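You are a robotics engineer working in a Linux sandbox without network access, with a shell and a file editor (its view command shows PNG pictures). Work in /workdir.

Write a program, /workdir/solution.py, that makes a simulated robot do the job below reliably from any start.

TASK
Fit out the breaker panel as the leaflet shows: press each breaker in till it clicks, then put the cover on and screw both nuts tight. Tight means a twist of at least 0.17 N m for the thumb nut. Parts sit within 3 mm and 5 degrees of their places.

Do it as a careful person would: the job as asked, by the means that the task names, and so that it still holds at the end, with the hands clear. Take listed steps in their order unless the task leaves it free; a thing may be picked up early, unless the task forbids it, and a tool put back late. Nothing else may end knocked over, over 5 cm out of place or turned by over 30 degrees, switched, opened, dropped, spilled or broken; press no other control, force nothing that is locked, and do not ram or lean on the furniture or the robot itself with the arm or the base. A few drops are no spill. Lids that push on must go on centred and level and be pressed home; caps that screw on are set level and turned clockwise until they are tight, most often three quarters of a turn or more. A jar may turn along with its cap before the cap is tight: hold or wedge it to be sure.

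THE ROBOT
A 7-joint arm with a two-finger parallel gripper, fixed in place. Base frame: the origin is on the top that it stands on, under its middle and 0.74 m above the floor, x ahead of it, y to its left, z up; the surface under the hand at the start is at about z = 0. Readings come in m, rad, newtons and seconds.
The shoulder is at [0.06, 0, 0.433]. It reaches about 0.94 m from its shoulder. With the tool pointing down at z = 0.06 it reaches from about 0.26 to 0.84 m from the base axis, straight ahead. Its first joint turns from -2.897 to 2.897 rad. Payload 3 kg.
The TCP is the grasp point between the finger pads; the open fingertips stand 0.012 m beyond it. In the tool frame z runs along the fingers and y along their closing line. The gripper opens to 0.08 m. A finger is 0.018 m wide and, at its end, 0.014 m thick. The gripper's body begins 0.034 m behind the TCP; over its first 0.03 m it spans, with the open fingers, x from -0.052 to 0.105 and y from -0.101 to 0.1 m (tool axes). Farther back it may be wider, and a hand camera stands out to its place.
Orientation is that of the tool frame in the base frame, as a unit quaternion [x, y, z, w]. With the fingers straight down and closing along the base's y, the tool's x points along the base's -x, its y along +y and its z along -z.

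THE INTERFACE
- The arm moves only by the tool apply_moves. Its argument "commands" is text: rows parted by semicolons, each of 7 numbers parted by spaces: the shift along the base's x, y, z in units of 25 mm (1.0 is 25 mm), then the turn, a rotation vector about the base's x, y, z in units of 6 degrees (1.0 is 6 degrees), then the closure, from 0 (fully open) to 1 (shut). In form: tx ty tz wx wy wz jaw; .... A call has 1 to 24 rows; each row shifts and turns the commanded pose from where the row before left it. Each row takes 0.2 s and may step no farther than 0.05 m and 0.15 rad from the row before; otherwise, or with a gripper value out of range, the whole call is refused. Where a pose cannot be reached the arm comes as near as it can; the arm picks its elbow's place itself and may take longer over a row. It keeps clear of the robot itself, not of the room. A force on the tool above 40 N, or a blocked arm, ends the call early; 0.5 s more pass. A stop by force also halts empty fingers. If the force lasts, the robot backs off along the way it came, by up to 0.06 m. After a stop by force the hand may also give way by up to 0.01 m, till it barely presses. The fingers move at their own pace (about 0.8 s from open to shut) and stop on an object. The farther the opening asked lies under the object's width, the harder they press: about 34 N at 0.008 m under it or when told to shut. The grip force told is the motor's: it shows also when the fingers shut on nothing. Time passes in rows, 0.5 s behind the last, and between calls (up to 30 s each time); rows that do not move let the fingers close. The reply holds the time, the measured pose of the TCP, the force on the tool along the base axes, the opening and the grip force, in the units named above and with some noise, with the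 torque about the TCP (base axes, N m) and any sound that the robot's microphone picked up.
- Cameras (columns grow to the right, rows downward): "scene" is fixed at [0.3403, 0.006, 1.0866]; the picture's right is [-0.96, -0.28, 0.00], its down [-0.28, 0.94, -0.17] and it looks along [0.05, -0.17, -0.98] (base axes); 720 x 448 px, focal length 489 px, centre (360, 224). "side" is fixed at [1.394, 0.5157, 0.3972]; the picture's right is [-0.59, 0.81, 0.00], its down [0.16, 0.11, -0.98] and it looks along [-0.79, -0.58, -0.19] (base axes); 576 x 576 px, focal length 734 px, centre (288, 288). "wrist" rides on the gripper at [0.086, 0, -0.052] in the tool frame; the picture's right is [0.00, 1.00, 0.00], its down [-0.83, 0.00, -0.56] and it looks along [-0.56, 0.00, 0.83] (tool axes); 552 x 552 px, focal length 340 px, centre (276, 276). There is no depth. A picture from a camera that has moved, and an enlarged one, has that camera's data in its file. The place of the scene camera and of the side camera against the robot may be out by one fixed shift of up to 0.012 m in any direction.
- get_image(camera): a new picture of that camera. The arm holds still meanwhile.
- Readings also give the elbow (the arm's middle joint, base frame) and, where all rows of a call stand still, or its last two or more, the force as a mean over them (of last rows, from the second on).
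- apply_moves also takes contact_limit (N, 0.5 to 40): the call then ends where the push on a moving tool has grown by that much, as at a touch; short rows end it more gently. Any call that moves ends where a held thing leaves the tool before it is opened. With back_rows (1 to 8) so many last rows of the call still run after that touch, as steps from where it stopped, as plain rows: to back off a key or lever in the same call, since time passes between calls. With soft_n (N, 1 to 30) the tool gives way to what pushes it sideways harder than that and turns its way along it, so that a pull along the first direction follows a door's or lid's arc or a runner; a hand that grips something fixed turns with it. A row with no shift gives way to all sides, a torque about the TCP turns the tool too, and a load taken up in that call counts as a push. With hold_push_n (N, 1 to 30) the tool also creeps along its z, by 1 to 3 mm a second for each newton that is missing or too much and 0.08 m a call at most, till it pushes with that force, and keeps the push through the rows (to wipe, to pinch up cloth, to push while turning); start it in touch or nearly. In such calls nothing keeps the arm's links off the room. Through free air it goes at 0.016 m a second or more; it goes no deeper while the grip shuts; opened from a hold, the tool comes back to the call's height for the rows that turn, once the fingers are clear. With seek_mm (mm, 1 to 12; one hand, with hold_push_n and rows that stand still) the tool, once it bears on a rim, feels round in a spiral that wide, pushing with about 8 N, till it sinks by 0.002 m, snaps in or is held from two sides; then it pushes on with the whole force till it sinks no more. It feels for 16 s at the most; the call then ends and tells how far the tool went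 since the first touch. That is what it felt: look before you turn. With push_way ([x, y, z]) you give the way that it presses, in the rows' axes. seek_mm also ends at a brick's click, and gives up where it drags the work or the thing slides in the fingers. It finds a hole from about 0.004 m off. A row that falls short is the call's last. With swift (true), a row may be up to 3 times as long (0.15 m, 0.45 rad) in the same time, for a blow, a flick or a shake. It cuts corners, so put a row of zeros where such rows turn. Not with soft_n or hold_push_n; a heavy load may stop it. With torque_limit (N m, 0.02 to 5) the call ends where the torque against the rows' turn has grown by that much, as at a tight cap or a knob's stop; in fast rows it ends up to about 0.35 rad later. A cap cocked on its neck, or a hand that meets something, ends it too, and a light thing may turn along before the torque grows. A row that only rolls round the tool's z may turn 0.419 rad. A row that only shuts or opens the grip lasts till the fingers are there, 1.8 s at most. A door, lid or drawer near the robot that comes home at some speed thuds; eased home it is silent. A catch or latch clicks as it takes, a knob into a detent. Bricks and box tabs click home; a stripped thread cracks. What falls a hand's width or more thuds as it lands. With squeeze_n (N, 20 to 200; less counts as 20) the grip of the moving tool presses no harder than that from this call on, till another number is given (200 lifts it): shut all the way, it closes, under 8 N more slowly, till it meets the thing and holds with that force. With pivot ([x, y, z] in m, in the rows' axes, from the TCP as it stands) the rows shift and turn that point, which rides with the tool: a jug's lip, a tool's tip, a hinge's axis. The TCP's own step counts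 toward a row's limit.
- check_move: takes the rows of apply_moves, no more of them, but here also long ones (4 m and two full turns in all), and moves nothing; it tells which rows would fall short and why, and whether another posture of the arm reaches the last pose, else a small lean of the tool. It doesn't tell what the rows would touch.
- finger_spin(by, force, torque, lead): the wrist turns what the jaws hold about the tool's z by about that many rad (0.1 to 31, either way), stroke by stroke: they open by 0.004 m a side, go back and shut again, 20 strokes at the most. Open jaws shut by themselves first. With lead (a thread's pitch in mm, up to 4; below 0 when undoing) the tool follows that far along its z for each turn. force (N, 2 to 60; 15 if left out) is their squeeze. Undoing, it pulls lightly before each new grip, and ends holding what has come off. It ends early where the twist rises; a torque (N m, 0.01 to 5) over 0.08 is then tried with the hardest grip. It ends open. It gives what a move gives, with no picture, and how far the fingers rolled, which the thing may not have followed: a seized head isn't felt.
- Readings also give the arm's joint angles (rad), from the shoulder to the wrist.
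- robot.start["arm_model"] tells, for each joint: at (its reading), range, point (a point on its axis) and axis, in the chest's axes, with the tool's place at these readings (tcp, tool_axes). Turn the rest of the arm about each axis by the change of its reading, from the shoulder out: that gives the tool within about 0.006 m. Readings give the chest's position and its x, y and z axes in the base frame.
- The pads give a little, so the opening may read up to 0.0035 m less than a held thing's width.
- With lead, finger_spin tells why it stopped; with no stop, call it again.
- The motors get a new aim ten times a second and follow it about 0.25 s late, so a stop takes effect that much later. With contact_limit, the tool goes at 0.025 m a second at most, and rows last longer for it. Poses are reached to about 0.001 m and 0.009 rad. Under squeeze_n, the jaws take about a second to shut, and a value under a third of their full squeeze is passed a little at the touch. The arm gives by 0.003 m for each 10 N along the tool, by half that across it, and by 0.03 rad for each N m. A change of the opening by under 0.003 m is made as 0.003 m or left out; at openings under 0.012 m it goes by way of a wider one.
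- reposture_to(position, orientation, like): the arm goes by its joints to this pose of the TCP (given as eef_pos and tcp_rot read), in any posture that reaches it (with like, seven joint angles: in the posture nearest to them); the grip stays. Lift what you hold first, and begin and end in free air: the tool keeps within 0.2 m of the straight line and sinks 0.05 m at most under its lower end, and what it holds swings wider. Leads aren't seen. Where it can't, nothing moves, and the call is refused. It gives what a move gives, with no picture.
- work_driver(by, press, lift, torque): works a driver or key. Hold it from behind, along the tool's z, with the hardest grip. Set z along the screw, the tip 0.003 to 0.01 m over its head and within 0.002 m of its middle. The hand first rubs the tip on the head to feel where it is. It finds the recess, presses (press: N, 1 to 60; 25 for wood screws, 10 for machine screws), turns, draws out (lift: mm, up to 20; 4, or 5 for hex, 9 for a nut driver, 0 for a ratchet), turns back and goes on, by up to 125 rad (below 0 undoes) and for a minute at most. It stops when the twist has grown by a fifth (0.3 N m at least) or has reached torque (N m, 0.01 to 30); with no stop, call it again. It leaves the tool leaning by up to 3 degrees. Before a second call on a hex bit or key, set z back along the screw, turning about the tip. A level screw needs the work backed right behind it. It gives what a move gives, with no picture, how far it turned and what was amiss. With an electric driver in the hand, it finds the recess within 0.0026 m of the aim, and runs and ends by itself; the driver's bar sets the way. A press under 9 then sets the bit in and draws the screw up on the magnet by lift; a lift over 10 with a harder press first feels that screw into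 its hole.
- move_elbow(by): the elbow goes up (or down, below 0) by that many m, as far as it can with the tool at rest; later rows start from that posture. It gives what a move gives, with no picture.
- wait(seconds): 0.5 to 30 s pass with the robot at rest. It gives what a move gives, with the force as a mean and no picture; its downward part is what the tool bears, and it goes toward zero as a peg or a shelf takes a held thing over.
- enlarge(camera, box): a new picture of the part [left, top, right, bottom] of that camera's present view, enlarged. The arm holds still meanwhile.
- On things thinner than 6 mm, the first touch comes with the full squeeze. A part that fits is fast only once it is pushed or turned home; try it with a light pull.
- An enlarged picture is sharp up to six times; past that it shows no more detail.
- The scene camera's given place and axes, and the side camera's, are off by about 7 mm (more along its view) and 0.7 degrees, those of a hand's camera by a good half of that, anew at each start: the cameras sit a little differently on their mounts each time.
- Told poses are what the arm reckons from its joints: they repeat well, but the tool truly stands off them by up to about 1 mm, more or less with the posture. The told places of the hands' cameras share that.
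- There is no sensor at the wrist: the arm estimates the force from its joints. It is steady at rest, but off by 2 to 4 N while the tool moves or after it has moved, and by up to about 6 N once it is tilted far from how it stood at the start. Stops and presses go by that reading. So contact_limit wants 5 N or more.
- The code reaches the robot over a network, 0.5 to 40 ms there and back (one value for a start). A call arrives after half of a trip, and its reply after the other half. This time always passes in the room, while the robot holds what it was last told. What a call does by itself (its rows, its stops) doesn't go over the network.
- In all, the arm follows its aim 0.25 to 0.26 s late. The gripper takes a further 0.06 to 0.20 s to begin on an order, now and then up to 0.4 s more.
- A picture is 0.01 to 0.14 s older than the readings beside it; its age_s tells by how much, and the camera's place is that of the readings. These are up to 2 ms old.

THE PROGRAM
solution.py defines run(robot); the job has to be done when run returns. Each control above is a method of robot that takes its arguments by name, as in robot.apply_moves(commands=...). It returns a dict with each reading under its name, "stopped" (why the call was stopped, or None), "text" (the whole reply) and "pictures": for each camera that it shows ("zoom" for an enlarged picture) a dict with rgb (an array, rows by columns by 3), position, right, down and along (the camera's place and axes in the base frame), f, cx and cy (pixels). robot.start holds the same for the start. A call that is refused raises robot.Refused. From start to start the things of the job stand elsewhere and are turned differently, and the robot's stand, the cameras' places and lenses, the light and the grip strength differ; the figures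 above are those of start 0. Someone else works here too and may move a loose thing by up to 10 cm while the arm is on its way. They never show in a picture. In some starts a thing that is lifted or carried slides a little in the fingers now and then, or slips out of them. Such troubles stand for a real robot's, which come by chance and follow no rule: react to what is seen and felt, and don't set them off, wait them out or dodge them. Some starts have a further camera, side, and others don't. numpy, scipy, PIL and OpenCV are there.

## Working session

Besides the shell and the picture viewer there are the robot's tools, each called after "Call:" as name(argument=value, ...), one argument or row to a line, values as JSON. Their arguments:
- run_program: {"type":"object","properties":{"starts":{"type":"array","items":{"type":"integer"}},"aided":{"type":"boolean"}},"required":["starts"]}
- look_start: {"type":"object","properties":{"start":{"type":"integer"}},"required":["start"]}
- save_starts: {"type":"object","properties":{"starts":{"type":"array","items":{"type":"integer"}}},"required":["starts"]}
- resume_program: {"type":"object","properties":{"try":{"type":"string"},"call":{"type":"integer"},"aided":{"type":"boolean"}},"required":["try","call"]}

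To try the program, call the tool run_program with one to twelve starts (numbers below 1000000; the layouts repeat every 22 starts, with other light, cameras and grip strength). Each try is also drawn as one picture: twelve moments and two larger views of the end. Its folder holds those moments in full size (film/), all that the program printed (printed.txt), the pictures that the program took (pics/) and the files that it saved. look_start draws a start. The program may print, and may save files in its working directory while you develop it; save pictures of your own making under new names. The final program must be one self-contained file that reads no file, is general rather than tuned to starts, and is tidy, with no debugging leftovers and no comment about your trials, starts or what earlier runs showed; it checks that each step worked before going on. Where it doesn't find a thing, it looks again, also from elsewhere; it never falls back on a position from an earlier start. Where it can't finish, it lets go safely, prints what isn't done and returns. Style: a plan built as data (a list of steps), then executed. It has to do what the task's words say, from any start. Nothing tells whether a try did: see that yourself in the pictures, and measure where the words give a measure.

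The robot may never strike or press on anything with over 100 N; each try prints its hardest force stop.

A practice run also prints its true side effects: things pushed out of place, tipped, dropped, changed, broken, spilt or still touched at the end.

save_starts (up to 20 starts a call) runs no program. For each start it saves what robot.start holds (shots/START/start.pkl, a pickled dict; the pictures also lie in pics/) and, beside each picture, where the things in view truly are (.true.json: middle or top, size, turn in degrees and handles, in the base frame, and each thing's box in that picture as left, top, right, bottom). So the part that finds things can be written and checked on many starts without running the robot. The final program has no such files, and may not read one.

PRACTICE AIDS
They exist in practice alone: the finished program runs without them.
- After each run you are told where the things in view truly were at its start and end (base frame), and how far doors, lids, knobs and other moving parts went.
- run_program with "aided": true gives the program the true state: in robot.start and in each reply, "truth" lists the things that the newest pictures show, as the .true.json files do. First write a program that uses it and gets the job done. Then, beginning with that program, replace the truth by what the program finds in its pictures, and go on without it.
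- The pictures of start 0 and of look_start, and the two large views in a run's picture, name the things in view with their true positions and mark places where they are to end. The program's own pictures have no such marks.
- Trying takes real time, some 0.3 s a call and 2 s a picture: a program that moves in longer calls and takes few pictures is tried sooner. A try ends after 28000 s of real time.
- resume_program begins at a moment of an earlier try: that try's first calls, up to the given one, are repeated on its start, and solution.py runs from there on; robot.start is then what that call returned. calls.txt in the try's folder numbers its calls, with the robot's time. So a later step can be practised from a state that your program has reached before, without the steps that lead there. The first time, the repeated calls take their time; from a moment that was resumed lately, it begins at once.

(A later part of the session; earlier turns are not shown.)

```bash
cd /workdir && ls runs | tail -8 && cat runs/051_start53/log.txt | head -80 && cat src/k_survey.py
```

```text
044_start55
050_start44
051_start1014
051_start1024
051_start2011
051_start2102
051_start2168
051_start53
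[   0.0] swing [ 0.941 -0.904  1.066  2.719  0.852  1.152  1.342] [-0.058]
[   6.7] swing [ 0.637 -1.18   1.171  2.69   1.047  1.386  1.192] [-0.058]
[   6.7]    [apply_moves t=7.4] out of reach, approached as far as the arm can: row 1 (row 1: the arm would meet the robot's body; short by 0.012 m and 0.035 rad)  [-0.5, 0.8, -0.1]
[   7.4] swing [ 0.637 -1.18   1.171  2.69   1.047  1.386  1.192] [-0.058]
[   7.4]    [apply_moves t=8.1] out of reach, approached as far as the arm can: row 1 (row 1: the arm would meet the robot's body; short by 0.012 m and 0.035 rad)  [-0.5, 0.6, -0.1]
[   8.1] swing [ 0.637 -1.18   1.171  2.69   1.047  1.386  1.192] [-0.058]
[   8.1]    [apply_moves t=8.8] out of reach, approached as far as the arm can: row 1 (row 1: the arm would meet the robot's body; short by 0.012 m and 0.035 rad)  [-0.4, 0.9, -0.4]
[   8.8] swing [ 0.637 -1.18   1.171  2.69   1.047  1.386  1.192] [-0.058]
[   8.8]    [apply_moves t=9.5] out of reach, approached as far as the arm can: row 1 (row 1: the arm would meet the robot's body; short by 0.012 m and 0.035 rad)  [-0.4, 0.8, -0.2]
[   9.5] swing [ 0.637 -1.18   1.171  2.69   1.047  1.386  1.192] [-0.058]
[   9.5]    [apply_moves t=10.2] out of reach, approached as far as the arm can: row 1 (row 1: the arm would meet the robot's body; short by 0.012 m and 0.035 rad)  [-0.5, 0.8, -0.2]
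[  10.2] swing [ 0.637 -1.18   1.171  2.69   1.047  1.386  1.192] [-0.058]
[  10.2]    [apply_moves t=10.9] out of reach, approached as far as the arm can: row 1 (row 1: the arm would meet the robot's body; short by 0.012 m and 0.035 rad)  [-0.3, 0.8, -0.2]
[  10.9] swing [ 0.637 -1.18   1.171  2.69   1.047  1.386  1.192] [-0.058]
[  10.9]    [apply_moves t=11.6] out of reach, approached as far as the arm can: row 1 (row 1: the arm would meet the robot's body; short by 0.012 m and 0.035 rad)  [-0.3, 0.9, -0.3]
[  11.6] swing [ 0.637 -1.18   1.171  2.69   1.047  1.386  1.192] [-0.058]
[  11.6]    [apply_moves t=12.3] out of reach, approached as far as the arm can: row 1 (row 1: the arm would meet the robot's body; short by 0.012 m and 0.035 rad)  [-0.4, 0.7, -0.3]
[  12.3] swing [ 0.637 -1.18   1.171  2.69   1.047  1.386  1.192] [-0.058]
[  12.3]    [apply_moves t=13.0] out of reach, approached as far as the arm can: row 1 (row 1: the arm would meet the robot's body; short by 0.012 m and 0.035 rad)  [-0.5, 0.8, 0.0]
[  13.0] swing [ 0.637 -1.18   1.171  2.69   1.047  1.386  1.192] [-0.058]
[  13.0]    [apply_moves t=13.7] out of reach, approached as far as the arm can: row 1 (row 1: the arm would meet the robot's body; short by 0.012 m and 0.035 rad)  [-0.5, 1.0, -0.2]
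[  13.7] swing [ 0.637 -1.18   1.171  2.69   1.047  1.386  1.192] [-0.058]
[  13.7]    [apply_moves t=14.4] out of reach, approached as far as the arm can: row 1 (row 1: the arm would meet the robot's body; short by 0.012 m and 0.035 rad)  [-0.4, 0.7, -0.3]
[  14.4] swing [ 0.637 -1.18   1.171  2.69   1.047  1.386  1.192] [-0.058]
[  14.4]    [apply_moves t=15.1] out of reach, approached as far as the arm can: row 1 (row 1: the arm would meet the robot's body; short by 0.012 m and 0.035 rad)  [-0.3, 1.0, -0.3]
[  15.1] swing [ 0.637 -1.18   1.171  2.69   1.047  1.386  1.192] [-0.058]
[  15.1]    [apply_moves t=15.8] out of reach, approached as far as the arm can: row 1 (row 1: the arm would meet the robot's body; short by 0.012 m and 0.035 rad)  [-0.4, 0.7, -0.2]
[  15.8] swing [ 0.637 -1.18   1.171  2.69   1.047  1.386  1.192] [-0.058]
[  15.8]    [apply_moves t=16.5] out of reach, approached as far as the arm can: row 1 (row 1: the arm would meet the robot's body; short by 0.012 m and 0.035 rad)  [-0.6, 0.9, -0.2]
[  16.5] Trouble with finding the panel and the parts: the arm does not get clear of the pole.
[  17.8] swing [ 0.637 -1.18   1.171  2.69   1.047  1.386  1.192] [-0.058]
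[  17.8]    [apply_moves t=21.9] out of reach, approached as far as the arm can: row 1 (row 1: the arm would meet the robot's body; short by 0.012 m and 0.035 rad)  [-0.3, 0.8, -0.2]
[  21.9] swing [ 0.637 -1.18   1.171  2.69   1.047  1.386  1.192] [-0.058]
[  21.9]    [apply_moves t=22.6] out of reach, approached as far as the arm can: row 1 (row 1: the arm would meet the robot's body; short by 0.012 m and 0.035 rad)  [-0.3, 0.6, -0.3]
[  22.6] swing [ 0.637 -1.18   1.171  2.69   1.047  1.386  1.192] [-0.058]
[  22.6]    [apply_moves t=23.2] out of reach, approached as far as the arm can: row 1 (row 1: the arm would meet the robot's body; short by 0.012 m and 0.035 rad)  [-0.5, 0.7, -0.3]
[  23.2] swing [ 0.637 -1.18   1.171  2.69   1.047  1.386  1.192] [-0.058]
[  23.2]    [apply_moves t=24.0] out of reach, approached as far as the arm can: row 1 (row 1: the arm would meet the robot's body; short by 0.012 m and 0.035 rad)  [-0.4, 0.8, -0.3]
[  24.0] swing [ 0.637 -1.18   1.171  2.69   1.047  1.386  1.192] [-0.058]
[  24.0]    [apply_moves t=24.7] out of reach, approached as far as the arm can: row 1 (row 1: the arm would meet the robot's body; short by 0.012 m and 0.035 rad)  [-0.3, 0.8, -0.3]
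[  24.7] swing [ 0.637 -1.18   1.171  2.69   1.047  1.386  1.192] [-0.058]
[  24.7]    [apply_moves t=25.4] out of reach, approached as far as the arm can: row 1 (row 1: the arm would meet the robot's body; short by 0.012 m and 0.035 rad)  [-0.4, 0.6, -0.2]
[  25.4] swing [ 0.637 -1.18   1.171  2.69   1.047  1.386  1.192] [-0.058]
[  25.4]    [apply_moves t=26.1] out of reach, approached as far as the arm can: row 1 (row 1: the arm would meet the robot's body; short by 0.012 m and 0.035 rad)  [-0.4, 0.9, -0.4]
[  26.1] swing [ 0.637 -1.18   1.171  2.69   1.047  1.386  1.192] [-0.058]
[  26.1]    [apply_moves t=26.8] out of reach, approached as far as the arm can: row 1 (row 1: the arm would meet the robot's body; short by 0.012 m and 0.035 rad)  [-0.3, 0.8, -0.2]
[  26.8] swing [ 0.637 -1.18   1.171  2.69   1.047  1.386  1.192] [-0.058]
[  26.8]    [apply_moves t=27.5] out of reach, approached as far as the arm can: row 1 (row 1: the arm would meet the robot's body; short by 0.012 m and 0.035 rad)  [-0.4, 0.9, -0.1]
[  27.5] swing [ 0.637 -1.18   1.171  2.69   1.047  1.386  1.192] [-0.058]
[  27.5]    [apply_moves t=28.2] out of reach, approached as far as the arm can: row 1 (row 1: the arm would meet the robot's body; short by 0.012 m and 0.035 rad)  [-0.3, 0.7, -0.1]
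[  28.2] swing [ 0.637 -1.18   1.171  2.69   1.047  1.386  1.192] [-0.058]
[  28.2]    [apply_moves t=28.9] out of reach, approached as far as the arm can: row 1 (row 1: the arm would meet the robot's body; short by 0.012 m and 0.035 rad)  [-0.3, 0.6, -0.2]
[  28.9] swing [ 0.637 -1.18   1.171  2.69   1.047  1.386  1.192] [-0.058]
[  28.9]    [apply_moves t=29.6] out of reach, approached as far as the arm can: row 1 (row 1: the arm would meet the robot's body; short by 0.012 m and 0.035 rad)  [-0.2, 0.6, -0.1]
[  29.6] swing [ 0.637 -1.18   1.171  2.69   1.047  1.386  1.192] [-0.058]
[  29.6]    [apply_moves t=30.3] out of reach, approached as far as the arm can: row 1 (row 1: the arm would meet the robot's body; short by 0.012 m and 0.035 rad)  [-0.2, 0.7, 0.0]
[  30.3] swing [ 0.637 -1.18   1.171  2.69   1.047  1.386  1.192] [-0.058]
[  30.3]    [apply_moves t=31.0] out of reach, approached as far as the arm can: row 1 (row 1: the arm would meet the robot's body; short by 0.012 m and 0.035 rad)  [-0.4, 0.9, -0.4]
[  31.0] swing [ 0.637 -1.18   1.171  2.69   1.047  1.386  1.192] [-0.058]
[  31.0]    [apply_moves t=31.7] out of reach, approached as far as the arm can: row 1 (row 1: the arm would meet the robot's body; short by 0.012 m and 0.035 rad)  [-0.4, 0.9, -0.2]
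[  31.7] Trouble with finding the panel and the parts: the arm does not get clear of the pole.
[  33.0] swing [ 0.637 -1.18   1.171  2.69   1.047  1.386  1.192] [-0.058]
[  33.0]    [apply_moves t=36.2] out of reach, approached as far as the arm can: row 1 (row 1: the arm would meet the robot's body; short by 0.012 m and 0.035 rad)  [-0.3, 0.7, -0.2]
[  36.2] swing [ 0.637 -1.18   1.171  2.69   1.047  1.386  1.192] [-0.058]
[  36.2]    [apply_moves t=36.9] out of reach, approached as far as the arm can: row 1 (row 1: the arm would meet the robot's body; short by 0.012 m and 0.035 rad)  [-0.3, 0.5, -0.2]
[  36.9] swing [ 0.637 -1.18   1.171  2.69   1.047  1.386  1.192] [-0.058]
[  36.9]    [apply_moves t=37.6] out of reach, approached as far as the arm can: row 1 (row 1: the arm would meet the robot's body; short by 0.012 m and 0.035 rad)  [-0.4, 0.6, -0.4]
[  37.6] swing [ 0.637 -1.18   1.171  2.69   1.047  1.386  1.192] [-0.058]
[  37.6]    [apply_moves t=38.4] out of reach, approached as far as the arm can: row 1 (row 1: the arm would meet the robot's body; short by 0.012 m and 0.035 rad)  [-0.2, 0.5, -0.3]
[  38.4] swing [ 0.637 -1.18   1.171  2.69   1.047  1.386  1.192] [-0.058]
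[  38.4]    [apply_moves t=39.0] out of reach, approached as far as the arm can: row 1 (row 1: the arm would meet the robot's body; short by 0.012 m and 0.035 rad)  [-0.3, 0.5, -0.4]
[  39.0] swing [ 0.637 -1.18   1.171  2.69   1.047  1.386  1.192] [-0.058]
[  39.0]    [apply_moves t=39.8] out of reach, approached as far as the arm can: row 1 (row 1: the arm would meet the robot's body; short by 0.012 m and 0.035 rad)  [-0.1, 0.7, -0.3]
[  39.8] swing [ 0.637 -1.18   1.171  2.69   1.047  1.386  1.192] [-0.058]
[  39.8]    [apply_moves t=40.5] out of reach, approached as far as the arm can: row 1 (row 1: the arm would meet the robot's body; short by 0.012 m and 0.035 rad)  [-0.4, 0.7, -0.3]
[  40.5] swing [ 0.637 -1.18   1.171  2.69   1.047  1.386  1.192] [-0.058]
[  40.5]    [apply_moves t=41.2] out of reach, approached as far as the arm can: row 1 (row 1: the arm would meet the robot's body; short by 0.012 m and 0.035 rad)  [-0.5, 0.5, -0.3]
[  41.2] swing [ 0.637 -1.18   1.171  2.69   1.047  1.386  1.192] [-0.058]
[  41.2]    [apply_moves t=41.9] out of reach, approached as far as the arm can: row 1 (row 1: the arm would meet the robot's body; short by 0.012 m and 0.035 rad)  [-0.3, 0.7, -0.2]
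[  41.9] swing [ 0.637 -1.18   1.171  2.69   1.047  1.386  1.192] [-0.058]
# ---------------------------------------------------------------- getting to know the table

STEEP, SLANT = (17, 34), (-15, -5)      # leans of the hand, in degrees, for a look from above and from the side


def go_and_look(hand, bench, target, distance, pitches=STEEP, unlike=()):
    """A wrist picture of a point from about that far and from another side than some earlier views, or None."""
    aim = CAMERA[:3, :3] @ unit((0, -0.12, 1))
    tools = np.array([turn(Z, yaw * DEG) @ DOWN @ turn(Y, pitch * DEG) for yaw in range(0, 360, 30) for pitch in pitches])
    ways = tools[:, :3, :3] @ aim
    eyes = target - distance * ways
    tools[:, :3, 3] = eyes - tools[:, :3, :3] @ CAMERA[:3, 3]
    obstacles = bench.obstacles()
    joints, strain = hand.arm.postures(tools, obstacles, ROOM)
    cost = strain + 0.3 * np.abs(joints - hand.joints).sum(1) + np.where(hand.clearance(joints, obstacles) > ROOM, 0, np.inf)
    for view in unlike:
        cost += 12 * ramp(-np.linalg.norm(ways - unit(target - view.eye), axis=1), -0.6, 0)
    for k, eye in enumerate(eyes):
        cost[k] += 6 * any(hidden(carry(inverse(pose), [target]), carry(inverse(pose), eye), solids)[0]
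                           for pose, solids in bench.blinds()[:3])
    if not np.isfinite(cost.min()):
        return None
    hand.travel(joints[cost.argmin()], obstacles)
    return hand.look()


def lookout(hand, bearing):
    """The posture with the hand drawn in and raised, towards a bearing."""
    tool = shift(*hand.arm.points[0][:2]) @ turn(Z, bearing) @ shift(0.33, 0, 0.42) @ DOWN
    return hand.arm.solve(tool, np.r_[bearing, hand.joints[1:6], 0])[0][0]


def leave_pole(hand):
    """Swing the arm towards its front until it is clear of the pole on its stand."""
    pole, axis = Obstacles([(np.eye(4), [POLE])]), shift(*hand.arm.points[0])
    for _ in range(15):
        if hand.clearance(hand.joints, pole)[0] > ROOM:
            return
        dbg('swing', hand.joints, hand.clearance(hand.joints, pole))
        if hand.move(axis @ turn(Z, -8 * DEG) @ inverse(axis) @ hand.pose, contact_limit=15):
            break
    raise Trouble("the arm does not get clear of the pole")


def locate_panel(hand):
    """The panel's rough pose, from the fixed cameras or else from the wrist, with the arm at several bearings."""
    found = find_panel(View(hand.robot.start["pictures"]["scene"]))
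    leave_pole(hand)
    fixtures, first = Obstacles([(np.eye(4), FIXTURES)]), min(hand.joints[0], 80 * DEG)
    hand.travel(lookout(hand, first), fixtures)
    for bearing in sorted(np.arange(-135, 46, 45) * DEG, key=lambda angle: abs(angle - first)):
        if found.support > 0.68:
            break
        hand.travel(lookout(hand, bearing), fixtures)
        scene = View(hand.robot.get_image(camera="scene")["pictures"]["scene"])
        found = best_fit([found, find_panel(scene), find_panel(hand.look())])
    if found.support < 0.55:
        raise Trouble("the panel was not found")
    return levelled(found.pose)


def spin_over_panel(hand, bench):
    """Pictures from above the panel, with only the last joint turned between them."""
    obstacles = bench.obstacles()
    tools = [bench.panel @ shift(0, -0.015, 0.22) @ turn(Z, yaw) @ DOWN for yaw in np.arange(4) * np.pi / 2]
    joints, strain = hand.arm.postures(tools, obstacles)
    if not np.isfinite(strain.min()):
        raise Trouble("the panel is out of reach")
    views = []
    for spin in np.linspace(hand.arm.high[6] - 0.4, hand.arm.low[6] + 0.4, 4):
        hand.travel(np.r_[joints[strain.argmin(), :6], spin], obstacles)
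        views.append(hand.look())
    return views


def meet_panel(hand, bench):
    """Find the panel with the wrist camera and calibrate that on it; gives the pictures."""
    for distance in (0.4, 0.33, 0.46):
        view = go_and_look(hand, bench, bench.panel[:3, 3], distance)
        found = find_panel(view) if view else Fit(bench.panel)
        dbg('far look', found.support, mm(inverse(bench.panel) @ found.pose))
        if found.support > 0.6:
            bench.panel = levelled(found.pose)
            views = [view, *spin_over_panel(hand, bench)]
            mount, panel, agreeing = calibrate(views, bench.panel)
            if agreeing >= 3:
                hand.mount, bench.panel = mount, panel
                return views
    raise Trouble("the pictures of the panel disagree")


def observe(hand, bench, view, sought=None):
    """Bring the bench up to date from a wrist picture, but for a kind of part that is being sought."""
    bench.take_in(view, lambda point, size: hand.zoom(view, point, size), [kind for kind in KIT if kind != sought])


def survey(hand, bench):
    """Find the panel, calibrate the wrist camera on it, and find the leaflet and the loose parts."""
    bench.panel = locate_panel(hand)
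    views = meet_panel(hand, bench)
    hand.cast = colour_cast(views, bench.panel)
    for x, y in ((0, 0.13), (0.25, -0.02), (0.02, -0.2), (-0.24, -0.15), (-0.22, 0.08)):
        view = go_and_look(hand, bench, carry(bench.panel, (x, y, 0)), 0.36)
        if view:
            views.append(view)
            if bench.leaflet is None:
                found = find_leaflet(views, bench.panel)
                bench.leaflet = found.pose if found.support > 0.5 else None
            observe(hand, bench, view)
    hand.mount, bench.panel, _ = calibrate(views, bench.panel)
    dbg('calibrated', mm(hand.mount), mm(bench.panel))
    take_stock(hand, bench)
    bench.trace_table(views)
    dbg('missing', bench.missing())


def study(hand, bench, kind, place):
    """Look at a place from several sides for a part that lies there anyhow; gives the part or None."""
    views = []
    for distance, pitches in ((0.23, (5, *STEEP)), (0.28, SLANT)):
        for _ in range(3):
            view = go_and_look(hand, bench, place, 0.32 if kind == "cover" else distance, pitches, views)
            if view:
                views.append(hand.zoom(view, place, 0.11) if kind == "nut" else view)
        part = bench.make_out(views, kind)
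        if part:
            return part
    return None


def hunt(hand, bench, kind, around):
    """Look the table over, beginning at a point, for one more part of this kind; gives the part or None."""
    around = np.r_[around[:2], bench.level + 0.03]
    spots = carry(bench.panel, [(x, y, 0) for x in (-0.36, -0.18, 0, 0.2) for y in (-0.33, -0.16, 0, 0.14)])
    spots = sorted(spots, key=lambda spot: np.linalg.norm(spot - around))
    views, tried = [], []
    for pitches, spot in [(STEEP, around), *[(SLANT, around)] * 2, *product((STEEP, SLANT), spots)]:
        view = go_and_look(hand, bench, spot, 0.32, pitches, views[-2:] if pitches is SLANT else ())
        if view is None:
            continue
        views.append(view)
        observe(hand, bench, view, kind)
        places = [view.on_level(pixel, around[2]) for pixel, _ in bench.strays(view, kind)]
        for place in sorted(places, key=lambda place: np.linalg.norm(place - around))[:3]:
            if all(np.linalg.norm(place - other) > 0.03 for other in tried):
                tried.append(place)
                part = study(hand, bench, kind, place)
                if part:
                    return part
    return None


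def take_stock(hand, bench):
    """Hunt for the parts of the kit that are not known to be anywhere."""
    for kind in KIT:
        while kind in bench.missing() and hunt(hand, bench, kind, carry(bench.panel, (-0.1, -0.1, 0))):
            pass


def look_again(hand, bench, part):
    """Forget a part and find it afresh."""
    if part in bench.parts:
        bench.parts.remove(part)
    found = hunt(hand, bench, part.kind, part.middle) if part.kind in bench.missing() else None
    if found:
        found.rechecked = near(found.pose, part.pose, 4 * MM, np.pi if part.kind == "nut" else 4 * DEG)
    return found
```

```bash
cd /workdir && cat src/e_arm.py && cat src/f_hand.py
```

```text
# ---------------------------------------------------------------- clearances and the arm's geometry

FAR = 40 * MM            # clearances are not told apart beyond this
FULL_GAP = 80 * MM
TIP = 12 * MM            # the fingertips beyond the TCP
CAMERA = shift(0.0864, 0, -0.052) @ turn(Y, -34.22 * DEG) @ turn(Z, np.pi / 2)
DOWN = turn(Y, np.pi)    # fingers straight down, the camera on the base's -x side
PALM = [box(-21, 21, -102, 102, -70, -35), box(-25, 25, -104, 106, -135, -70), box(-46, 46, -46, 46, -170, -100),
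        box(-45, 45, -92, 0, -150, -105), box(-53, -29, -18, 18, -84, -45), box(74, 108, -16, 16, -86, -48),
        box(25, 80, -10, 10, -102, -72)]
POLE = box(-205, -125, 155, 235, 100, 1000)
FIXTURES = [box(-1500, 1500, -1500, 1500, -100, 0), box(-1500, 1500, -1500, 1500, 930, 1000),     # table, cameras
            box(-210, 152, -122, 236, 0, 103), box(-100, 138, -100, 100, 100, 245),                # pedestal, foot
            box(-15, 135, -75, 75, 245, 500), POLE]                                                # column, pole


def fingers(gap, widest=None):
    """The two fingers at this gap, or all that they sweep between it and the widest."""
    inner, outer = gap / MM / 2, (widest or gap) / MM / 2
    return [box(-half, half, *sorted((side * (inner + near_side), side * (outer + far_side))), z0, z1)
            for side in (-1, 1) for half, near_side, far_side, z0, z1 in
            ((9, 0, 14.5, -7, 9), (6.5, 0, 14.5, 9, TIP / MM), (10.5, 8, 26, -35, -7))]


def spread(solids):
    """Boxes as poses of their middles and half sizes."""
    solids = np.asarray(solids)
    poses = np.tile(np.eye(4), (len(solids), 1, 1))
    poses[:, :3, 3] = solids.mean(1)
    return poses, (solids[:, 1] - solids[:, 0]) / 2


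class Obstacles:
    """Boxes in the room, given as (pose, boxes)."""

    def __init__(self, things):
        self.poses = np.concatenate([pose @ spread(solids)[0] for pose, solids in things])
        self.half = np.concatenate([spread(solids)[1] for _, solids in things])

    def distances(self, points):
        local = np.einsum("nki,kij->nkj", points[:, None] - self.poses[:, :3, 3], self.poses[:, :3, :3])
        return np.linalg.norm(np.maximum(np.abs(local) - self.half, 0), axis=2)

    def clearance(self, poses, solids, grip=np.eye(4)):
        """For each pose, how far at least the boxes that ride on it stay from the obstacles."""
        poses = np.reshape(poses, (-1, 4, 4))
        if len(poses) > 400:
            return np.concatenate([self.clearance(poses[k:k + 400], solids, grip) for k in range(0, len(poses), 400)])
        own, half = spread(solids)
        riding = (poses[:, None] @ (grip @ own)).reshape(-1, 4, 4)
        half = np.tile(half, (len(poses), 1))
        mine, theirs = np.nonzero(self.distances(riding[:, :3, 3]) < np.linalg.norm(half, axis=1)[:, None] + FAR)
        a, b, back = half[mine], self.half[theirs], riding[mine, :3, :3].transpose(0, 2, 1)
        axes = back @ self.poses[theirs, :3, :3]
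        gone = np.einsum("nij,nj->ni", back, self.poses[theirs, :3, 3] - riding[mine, :3, 3])
        size = np.abs(axes)
        gaps = [np.abs(gone) - a - np.einsum("nij,nj->ni", size, b),
                np.abs(np.einsum("nij,ni->nj", axes, gone)) - b - np.einsum("nij,ni->nj", size, a)]
        for i, j, k in ((0, 1, 2), (1, 2, 0), (2, 0, 1)):
            reach = (a[:, [j]] * size[:, k] + a[:, [k]] * size[:, j]
                     + np.roll(b, -1, 1) * np.roll(size[:, i], -2, 1) + np.roll(b, -2, 1) * np.roll(size[:, i], -1, 1))
            gap = np.abs(gone[:, [k]] * axes[:, j] - gone[:, [j]] * axes[:, k]) - reach
            length = np.sqrt(np.maximum(1 - axes[:, i] ** 2, 1e-9))
            gaps.append(np.where(length > 0.01, gap / length, -1))
        result = np.full(len(poses), FAR)
        np.minimum.at(result, mine // len(own), np.hstack(gaps).max(1))
        return result


class Arm:
    """Forward and inverse kinematics, for many postures at a time."""

    def __init__(self, start):
        model = start["arm_model"]
        chest = frame(start["chest position"], np.transpose(start["chest axes"]))
        self.rest = np.array(model["at"])
        self.low, self.high = np.transpose(model["range"]) + [[0.1], [-0.1]]
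        self.low[3] = 0.62      # short of the outstretched elbow
        self.points = carry(chest, model["point"])
        self.axes = np.array([unit(chest[:3, :3] @ axis) for axis in model["axis"]])
        self.tool = chest @ frame(model["tcp"], Rotation.from_matrix(np.transpose(model["tool_axes"])).as_matrix())
        elbow, wrist, flange = self.points[[3, 4, 6]]
        hinge, forearm, side, spindle = self.axes[3:]
        head = flange + (wrist - flange) @ spindle * spindle
        balls = [(3, elbow + k * hinge, 0.07) for k in (-0.05, 0.05)]
        balls += [(4, wrist - k * forearm, 0.065) for k in (0.36, 0.29, 0.22)]
        balls += [(4, wrist - k * forearm + 0.07 * side, 0.058) for k in (0.15, 0.08, 0)]
        balls += [(5, wrist, 0.06), (5, (wrist + head) / 2, 0.058)]
        balls += [(5, head + k * spindle, 0.052) for k in (-0.04, 0.03)]
        self.ball_links, self.ball_centres, self.ball_radii = map(np.array, zip(*balls))

    def links(self, joints):
        changes = np.reshape(joints, (-1, 7)) - self.rest
        turns = Rotation.from_rotvec((changes[..., None] * self.axes).reshape(-1, 3)).as_matrix().reshape(-1, 7, 3, 3)
        links = np.tile(np.eye(4), (len(changes), 7, 1, 1))
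        links[..., :3, :3] = turns
        links[..., :3, 3] = self.points - np.einsum("nkij,kj->nki", turns, self.points)
        for k in range(1, 7):
            links[:, k] = links[:, k - 1] @ links[:, k]
        return links

    def tools(self, joints):
        return self.links(joints)[:, 6] @ self.tool

    def clearance(self, joints, obstacles):
        links = self.links(joints)[:, self.ball_links]
        centres = np.einsum("nkij,kj->nki", links[..., :3, :3], self.ball_centres) + links[..., :3, 3]
        gaps = obstacles.distances(centres.reshape(-1, 3)).min(1).reshape(len(links), -1) - self.ball_radii
        return gaps.min(1)

    def spare_reach(self, tools):
        """How much farther the wrist could be from the shoulder, at these poses of the tool."""
        shoulder, elbow, wrist = self.points[[1, 3, 4]]
        lever = carry(inverse(self.tool), wrist)
        x, y, z = np.einsum("nji,nj->in", tools[:, :3, :3], shoulder - tools[:, :3, 3])
        needed = np.hypot(np.hypot(x, y) - np.hypot(*lever[:2]), z - lever[2])
        return np.linalg.norm(elbow - shoulder) + np.linalg.norm(wrist - elbow) - needed

    def strain(self, joints):
        """How awkward postures are: near a stop, or with the elbow swung out."""
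        room = np.minimum(joints - self.low, self.high - joints)
        return (np.maximum(1 - room / 0.35, 0) ** 2).sum(-1) + 0.6 * joints[..., 2] ** 2

    def solve(self, goals, seeds, steps=60, relax=1.0):
        """Postures for the goals, and whether each is reached; relax draws them to easy ones."""
        joints = np.array(seeds, float).reshape(-1, 7)
        goals = np.reshape(goals, (-1, 4, 4))
        for step in range(steps + 1):
            links = self.links(joints)
            tools = links[:, 6] @ self.tool
            swing = rotation_vector(goals[:, :3, :3] @ tools[:, :3, :3].transpose(0, 2, 1))
            error = np.hstack([goals[:, :3, 3] - tools[:, :3, 3], 0.25 * swing])
            if step == steps:
                return joints, np.linalg.norm(error, axis=1) < 0.5 * MM
            axes = np.einsum("nkij,kj->nki", links[..., :3, :3], self.axes)
            points = np.einsum("nkij,kj->nki", links[..., :3, :3], self.points) + links[..., :3, 3]
            slopes = np.dstack([np.cross(axes, tools[:, None, :3, 3] - points), 0.25 * axes])
            wish = 0.3 * (np.maximum(self.low + 0.35 - joints, 0) - np.maximum(joints - self.high + 0.35, 0))
            wish[:, 2] -= 0.1 * joints[:, 2]
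            wish *= relax * (step < steps - 12)
            free = np.ones_like(joints)
            for _ in range(2):
                moving = slopes * free[..., None]
                rest = error - np.einsum("nki,nk->ni", moving, wish)
                square = moving.transpose(0, 2, 1) @ moving + 1e-4 * np.eye(6)
                change = free * wish + (moving @ np.linalg.solve(square, rest[..., None]))[..., 0]
                free *= ~((joints <= self.low) & (change < 0) | (joints >= self.high) & (change > 0))
            change /= np.maximum(np.abs(change).max(1, keepdims=True) / 0.35, 1)
            joints = np.clip(joints + change, self.low, self.high)

    def nearest(self, goals, joints):
        """The postures for the goals that lie next to these."""
        return self.solve(goals, joints, 20, 0)[0]

    def postures(self, goals, obstacles, room=15 * MM, onward=()):
        """The easiest clear posture for each goal and its strain, which is infinite where there is none.

        Each of the onward lists holds poses that must lie a small move of the joints away.
        """
        goals = np.reshape(goals, (-1, 4, 4))
        seeds = np.array([(-0.2 * roll, 0.3, 0, 2.2, roll, bend, spin) for spin in (-2.3, 0.7)
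                          for roll, bend in ((0, 0.4), (-1.4, 0.9), (1.4, 0.9), (-2.6, 0.3), (2.6, 0.3))])
        count, seeds = len(seeds), np.tile(seeds, (len(goals), 1, 1))
        wrists = goals[:, :3, 3] - 0.2 * goals[:, :3, 2] - self.points[0]
        seeds[..., 0] += np.arctan2(wrists[:, 1], wrists[:, 0])[:, None]
        joints, reached = self.solve(np.repeat(goals, count, 0), seeds, 50)
        strain = np.where(reached & (self.clearance(joints, obstacles) > room), self.strain(joints), np.inf)
        for poses in onward:
            some = np.flatnonzero(np.isfinite(strain))
            if len(some):
                ends, reached = self.solve(np.asarray(poses)[some // count], joints[some], 14, 0)
                change = np.abs(ends - joints[some]).max(1)
                reached &= (change < 0.8) & (self.clearance(ends, obstacles) > room)
                strain[some] += np.where(reached, 3 * np.maximum(change - 0.3, 0), np.inf)
        strain = strain.reshape(-1, count)
        return joints.reshape(-1, count, 7)[np.arange(len(goals)), strain.argmin(1)], strain.min(1)


# ---------------------------------------------------------------- moving and looking

HOVER = 75 * MM          # this far back from a grip, the wrist camera looks right at it
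ROOM = 25 * MM           # kept round the arm on its longer ways
LOAD_ROOM = 12 * MM      # and round what it carries
BRINK = 0.18             # a part that falls farther inside the table's edge than this stays on the table
GIVE = 0.22 * MM         # for each newton of a push: less than the arm gives, so that easing off never pulls


@dataclass
class Load:
    part: object
    pose: np.ndarray     # in the tool's frame
    taken: object        # the hold by which it was picked up


class Hand:
    """The robot's controls in terms of poses."""

    def __init__(self, robot):
        self.robot = robot
        self.arm = Arm(robot.start)
        self.random = np.random.default_rng(0)
        self.mount = np.eye(4)      # the wrist camera's true place against its told one
        self.cast = np.zeros(3)     # and the tint that it gives to grey
        self.closure = 0.0
        self.load = None
        self.latched = False        # a catch was heard to take, and not to let go since
        self.note(robot.start)
        told = View(robot.start["pictures"]["wrist"]).told @ inverse(CAMERA)
        self.bias = shift(*self.pose[:3, 3] - told[:3, 3])      # between the camera's told place and the tool's

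    def note(self, reply):
        self.reply = reply
        self.pose = frame(reply["eef_pos"], Rotation.from_quat(reply["tcp_rot"]).as_matrix())
        self.joints = np.array(reply["joint angles"], float)
        self.gap = float(reply["finger_gap"])
        self.force = np.array(reply["ft_force"], float)
        sounds = reply.get("text", "").partition("heard:")[2].partition("\n")[0]
        for sound in re.findall("snap|click|pop", sounds):
            self.latched = sound != "pop"
        return reply.get("stopped")

    def check(self, reply):
        """Note a reply and make sure that the load is still held; tells why the call was stopped, if it was."""
        stopped = self.note(reply)
        if self.load and stopped:
            self.note(self.robot.wait(seconds=0.6))
        slack = "left the tool" in (stopped or "") or self.reply["gripper_force"] < 1
        if self.load and (slack or self.gap < self.load.taken.grip.width - 6 * MM):
            load, self.load = self.load, None
            load.part.pose = self.pose @ load.pose
            raise Lost(load.part, "has fallen")
        return stopped

    def send(self, steps, **options):
        """Run rows, each a shift and a rotation vector; tells why they were stopped, if they were."""
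        rows = [" ".join(f"{value:.4f}" for value in (*step[:3] / (25 * MM), *step[3:] / (6 * DEG), self.closure))
                for step in steps]
        for first in range(0, len(rows), 24):
            stopped = self.check(self.robot.apply_moves(commands="; ".join(rows[first:first + 24]), **options))
            if stopped:
                return stopped
        return None

    def move(self, goal, stride=15 * MM, **options):
        """Go straight to the goal."""
        way = offset(self.pose, goal)
        count = int(max(np.linalg.norm(way[:3]) / stride, np.linalg.norm(way[3:]) / 0.08)) + 1
        return self.send([way / count] * count + [np.zeros(6)], **options)

    def lower(self, goal, stride):
        """Go to the goal or till something is touched; tells how high over the goal the tool then is."""
        for _ in range(3):
            before = self.pose
            stopped = self.move(goal, stride, contact_limit=6)
            if not stopped or near(self.pose, before, 2 * MM, 1) or near(self.pose, goal, 4 * MM, 1):
                break
        return self.pose[2, 3] - goal[2, 3]

    def ease(self):
        """Take back most of the arm's push."""
        self.send([np.r_[max(self.force[2], 0) * GIVE * Z, 0, 0, 0], np.zeros(6)])

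    def open(self, gap=FULL_GAP):
        self.closure = float(np.clip(1 - gap / FULL_GAP, 0, 1))
        self.load = None
        self.send([np.zeros(6)] * 3)

    def shut(self, squeeze=200):
        self.closure = 1.0
        self.send([np.zeros(6)] * 4, squeeze_n=squeeze)

    def clearance(self, joints, obstacles):
        tools = self.arm.tools(joints)
        room = np.minimum(self.arm.clearance(joints, obstacles), obstacles.clearance(tools, PALM + fingers(self.gap)))
        if self.load:
            room = np.minimum(room, obstacles.clearance(tools, self.load.part.shape.hull, self.load.pose) * ROOM / LOAD_ROOM)
        return room

    def waypoints(self, ends, obstacles):
        """Clear postures that may lie on a way between two, which come first."""
        tools, blend = self.arm.tools(ends), np.linspace(*ends, 7)[1:6]
        inward = -np.c_[tools[:, :2, 3], np.zeros(2)]
        raised = [self.arm.nearest([shift(*(rise * Z + pull * way)) @ tool for tool, way in zip(tools, inward)], ends)
                  for rise, pull in ((0.04, 0), (0.1, 0), (0.1, 0.1), (0.2, 0.1), (0.3, -0.2), (0.02, 0), (0.065, 0))]
        shares = self.random.random((40, 1))
        scattered = [a + shares * (b - a) + self.random.normal(0, 0.2, (40, 7)) * self.random.random((40, 1)) * 2
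                     for a, b in raised[1:4:2]]
        straight = [between(*tools, share) for share in np.arange(1, 6) / 6]
        series = [shift(z=rise) @ straight for rise in (0, 0.015, 0.04)]
        for rise, places in product((0.01, 0.04), (straight, tools[[1] * 5])):
            series.append([frame(place[:3, 3] + rise * Z, tool[:3, :3])
                           for place, tool in zip(places, self.arm.tools(blend))])
        direct = [self.arm.nearest(goals, blend) for goals in series]
        nodes = np.clip(np.concatenate(raised + direct + scattered), self.arm.low, self.arm.high)
        needed = min(ROOM, self.clearance(ends, obstacles).min())
        return np.concatenate([ends, nodes[self.clearance(nodes, obstacles) > needed]])

    def route(self, goal, obstacles, depth):
        """Postures from here to the goal posture, with clear ways between them; none if these waypoints give no way."""
        ends = np.array([self.joints, goal])
        tools, tight, nodes = self.arm.tools(ends), self.clearance(ends, obstacles), self.waypoints(ends, obstacles)
        lengths = 0.2 + np.linalg.norm((nodes[:, None] - nodes) * [1, 1.5, 1, 1, 0.5, 0.5, 0.3], axis=2)
        if self.load:      # is carried low and well inside the table, as it may fall
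            track = np.array([self.arm.tools(way)[:, :3, 3].reshape(*lengths.shape, 3)
                              for way in np.linspace(nodes[:, None], nodes[None], 5)])
            lengths += 8 * np.linalg.norm(np.diff(track, axis=0), axis=3).sum(0)
            lengths *= 1 + (12 * np.maximum(track[..., 2] - 0.1, 0) + 30 * np.maximum(BRINK - depth(track), 0)).mean(0)
        clear = {}

        def passable(a, b):
            if (a, b) not in clear:
                way = np.linspace(nodes[a], nodes[b], int(np.abs(nodes[b] - nodes[a]).max() / 0.03) + 2)
                gone = np.linalg.norm(self.arm.tools(way)[:, None, :3, 3] - tools[:, :3, 3], axis=2)
                needed = np.minimum(ROOM, (tight - 2 * MM + 0.08 * gone).min(1))
                clear[a, b] = (self.clearance(way, obstacles) > needed).all()
            lengths[a, b] *= clear[a, b]
            return clear[a, b]

        for _ in range(400):
            before, path = dijkstra(lengths, indices=0, return_predecessors=True)[1], [1]
            while path[0] > 0:
                path.insert(0, before[path[0]])
            if path[0] < 0:
                break
            if all(passable(a, b) for a, b in zip(path, path[1:])):
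                return list(nodes[path])
        return []

    def reposture(self, joints, halvings=4):
        """Go to a posture that is not far off, in smaller steps where the arm declines that."""
        tool = self.arm.tools(joints)[0]
        try:
            stopped = self.check(self.robot.reposture_to(position=tool[:3, 3].tolist(), like=joints.tolist(),
                                                         orientation=Rotation.from_matrix(tool[:3, :3]).as_quat().tolist()))
        except self.robot.Refused as refusal:
            dbg('Refused', halvings, self.joints, joints) if halvings < 3 else None
            if not halvings:
                raise Trouble(f"the arm declines its way: {refusal}") from None
            self.reposture((self.joints + joints) / 2, halvings - 1)
            return self.reposture(joints, halvings - 1)
        if stopped:
            raise Trouble(f"the arm was stopped on its way: {stopped}")

    def travel(self, goal, obstacles, depth=None):
        """Go to a posture round the obstacles; with a load slowly, and minding its depth inside the table's edges."""
        path = next(filter(None, (self.route(goal, obstacles, depth) for _ in range(4))), None)
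        if not path:
            raise Trouble("no clear way for the arm")
        for a, b in zip(path, path[1:]):
            count = (np.abs(b - a) / [0.5, 0.5, 0.5, 0.5, 1, 1, 1.5]).max()
            if self.load:
                track = self.arm.tools(np.linspace(a, b, 9))[:, :3, 3]
                count = max(count, np.linalg.norm(np.diff(track, axis=0), axis=1).sum() / (35 * MM))
            for joints in np.linspace(a, b, int(count) + 2)[1:]:
                self.reposture(joints)

    def view(self, picture):
        """A picture from the wrist, which also tells the tool's pose more finely than the readings do."""
        view = View(picture, self.cast)
        view.told = self.bias @ view.told
        view.pose = view.told @ self.mount
        self.pose = view.told @ inverse(CAMERA)
        view.blinds = [(self.pose, [solid + [[-1.5 * MM], [1.5 * MM]] for solid in fingers(self.gap)])]
        return view

    def look(self):
        return self.view(self.robot.get_image(camera="wrist")["pictures"]["wrist"])

    def zoom(self, wide, point, size):
        """An enlargement of the wide view, of a square of this size round a point."""
        half = np.clip(size / 2 * wide.scale(point), wide.size[0] / 12, wide.size.min() / 2)
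        middle = np.clip(wide.project(point), half, wide.size - half)
        square = [int(round(value)) for value in (*(middle - half), *(middle + half))]
        return self.view(self.robot.enlarge(camera="wrist", box=square)["pictures"]["zoom"])
```

```bash
cd /workdir && cat dev/e15.py && cat dev/t_53.py && cat dev/build.py && cat src/z_run.py && ls shots | tr '\n' ' '
```

```text
PLAN=PLAN[:1]
ATTEMPTS=3
exec(open('dev/lib.py').read())
class R: pass
S=sorted(int(x) for x in os.listdir('shots'))
for s in S:
    r=R(); r.start=start(s); h=Hand(r)
    fx=Obstacles([(np.eye(4),FIXTURES)]); g=lookout(h,h.joints[0])
    c=h.clearance(np.linspace(h.joints,g,12),fx)
    f=find_panel(View(r.start['pictures']['scene'])) if s>21 else None
    if c.min()<.02 or abs(h.joints[2])>.5 or abs(h.joints[0])>1.5 or f and f.support<.68: print(s,s%22,h.joints.round(2),h.pose[:3,3],c[[0,-1]].round(3),c.min().round(3),f and (round(f.support,2),f.pose[:2,3]),flush=True)
import sys,glob,re
src=''.join(open(f).read() for f in sorted(glob.glob('/workdir/src/*.py')))
if len(sys.argv)>1:
    src+='\n\n'+open('/workdir/dev/rec.py').read()
    for f in sys.argv[1:]:
        if f!='rec': src+='\n\n'+open(f).read()
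else:
    src=''.join(l for l in src.splitlines(True) if not l.lstrip().startswith('dbg('))
open('/workdir/solution.py','w').write(src.rstrip()+'\n')
compile(src,'solution.py','exec')
# ---------------------------------------------------------------- the plan

@dataclass
class Step:
    name: str
    action: callable
    details: tuple = ()


def slots(*numbers):
    """The seat of a breaker in these slots, in the panel's frame."""
    return shift((np.mean(numbers) - 4.5) * PITCH, 0, TRAY_Z)


def stud_foot(side):
    return shift(*np.array(STUDS[side]) * MM, RIM_Z + PLATE)


PLAN = [
    Step("finding the panel and the parts", survey),
    Step("the red breaker in slots 1 and 2", fit_breaker, ("red", slots(1, 2))),
    Step("the green breaker in slot 3", fit_breaker, ("green", slots(3))),
    Step("the blue breaker in slot 4", fit_breaker, ("blue", slots(4))),
    Step("the green breaker in slot 5", fit_breaker, ("green", slots(5))),
    Step("the yellow breaker in slots 6 and 7", fit_breaker, ("yellow", slots(6, 7))),
    Step("the blue breaker in slot 8", fit_breaker, ("blue", slots(8))),
    Step("the cover", fit_cover, (shift(z=RIM_Z),)),
    Step("the front nut", fit_nut, (stud_foot("front"),)),
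    Step("the back nut", fit_nut, (stud_foot("back"),)),
]
ATTEMPTS = 14      # for each step


def withdraw(hand, bench):
    """Rise clear of the panel and the parts."""
    if hand.pose[2, 3] < bench.level + 0.13:
        hand.move(shift(z=min(0.1, bench.level + 0.17 - hand.pose[2, 3])) @ hand.pose, 5 * MM, contact_limit=12)


def set_down_here(hand, bench):
    """Lower whatever the shut fingers hold till it bears on something, and let go."""
    hand.lower(shift(z=bench.level + TIP + 3 * MM - hand.pose[2, 3]) @ hand.pose, 3 * MM)
    hand.ease()
    hand.open(hand.gap + 10 * MM)


def recover(hand, bench, trouble):
    """Get clear, put down what is held, and look for what is lost."""
    hand.send([np.zeros(6)] * 4)
    if not hand.load and hand.closure == 1 and hand.gap > 2 * MM:
        set_down_here(hand, bench)
    withdraw(hand, bench)
    if hand.load:
        put_back(hand, bench)
    if isinstance(trouble, Lost):
        look_again(hand, bench, trouble.part)


def carry_out(hand, bench, step):
    """Do one step, starting it afresh after each trouble; tells whether it is done."""
    trouble = None
    for _ in range(ATTEMPTS):
        try:
            if trouble:
                recover(hand, bench, trouble)
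            step.action(hand, bench, *step.details)
            return True
        except Exception as error:
            print(f"Trouble with {step.name}: {error}.")
            dbg('!', __import__('traceback').format_exc()) if not isinstance(error, Trouble) else None
            trouble = error
    return False


def leave(hand, bench):
    """Leave nothing in the fingers, and the hand clear of the work."""
    with suppress(Exception):
        recover(hand, bench, None)
    with suppress(Exception):
        if hand.load:
            set_down_here(hand, bench)
    with suppress(Exception):
        withdraw(hand, bench)


def run(robot):
    hand, bench, to_do = Hand(robot), Bench(), list(PLAN)
    while to_do and carry_out(hand, bench, to_do[0]):
        to_do.pop(0)
    leave(hand, bench)
    print(f"Not done: {', '.join(step.name for step in to_do)}." if to_do else "Done: the panel is fitted out.")
0 1 10 1000 1001 1002 1003 1004 1005 1006 1007 1008 1009 1010 1011 1012 1013 1014 1015 1016 1017 1018 1019 1020 1021 1022 1023 1024 1025 1026 1027 1028 1029 1030 1031 1032 1033 1034 1035 1036 1037 1038 1039 11 12 13 14 15 16 17 18 19 2 20 2002 2004 2011 2012 2013 2014 2016 2017 2024 2026 2033 2034 2035 2036 2038 2046 2055 2056 2057 2058 2077 2078 2079 2080 2099 21 2100 2101 2102 2121 2122 2123 2124 2143 2144 2145 2146 2165 2166 2167 2168 3 4 5 53 6 7 8 9 
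```

```bash
cd /workdir && ls shots/53 shots/53/pics && for r in 051_start1014 051_start1024 051_start2011 051_start2102 051_start2168; do echo $r; grep -n "swing" runs/$r/log.txt | head; done
```

```text
shots/53:
pics
start.pkl

shots/53/pics:
000_scene.json
000_scene.png
000_scene.true.json
000_side.json
000_side.png
000_side.true.json
000_wrist.json
000_wrist.png
000_wrist.true.json
051_start1014
051_start1024
1:[   0.0] swing [ 1.751 -0.368  0.19   2.677  0.091  0.829  1.862] [-0.0372]
2:[   6.1] swing [ 1.655 -0.368  0.147  2.681  0.068  0.82   1.88 ] [-0.0048]
051_start2011
1:[   0.0] swing [ 2.253  0.222 -0.234  2.175  0.075  0.754  1.97 ] [-0.0123]
2:[   7.1] swing [ 2.155  0.223 -0.276  2.175  0.093  0.754  1.957] [0.0127]
3:[  10.9] swing [ 2.063  0.225 -0.321  2.176  0.101  0.752  1.953] [0.022]
051_start2102
1:[   0.0] swing [ 2.213  0.101 -0.304  2.416  0.052  0.632  1.868] [-0.0158]
2:[   6.9] swing [ 2.119  0.103 -0.349  2.416  0.068  0.63   1.854] [0.0213]
051_start2168
1:[   0.0] swing [ 1.089 -0.415  0.656  2.695  0.344  0.813  1.459] [-0.0217]
2:[   6.5] swing [ 0.997 -0.403  0.607  2.7    0.318  0.803  1.477] [0.0113]
```

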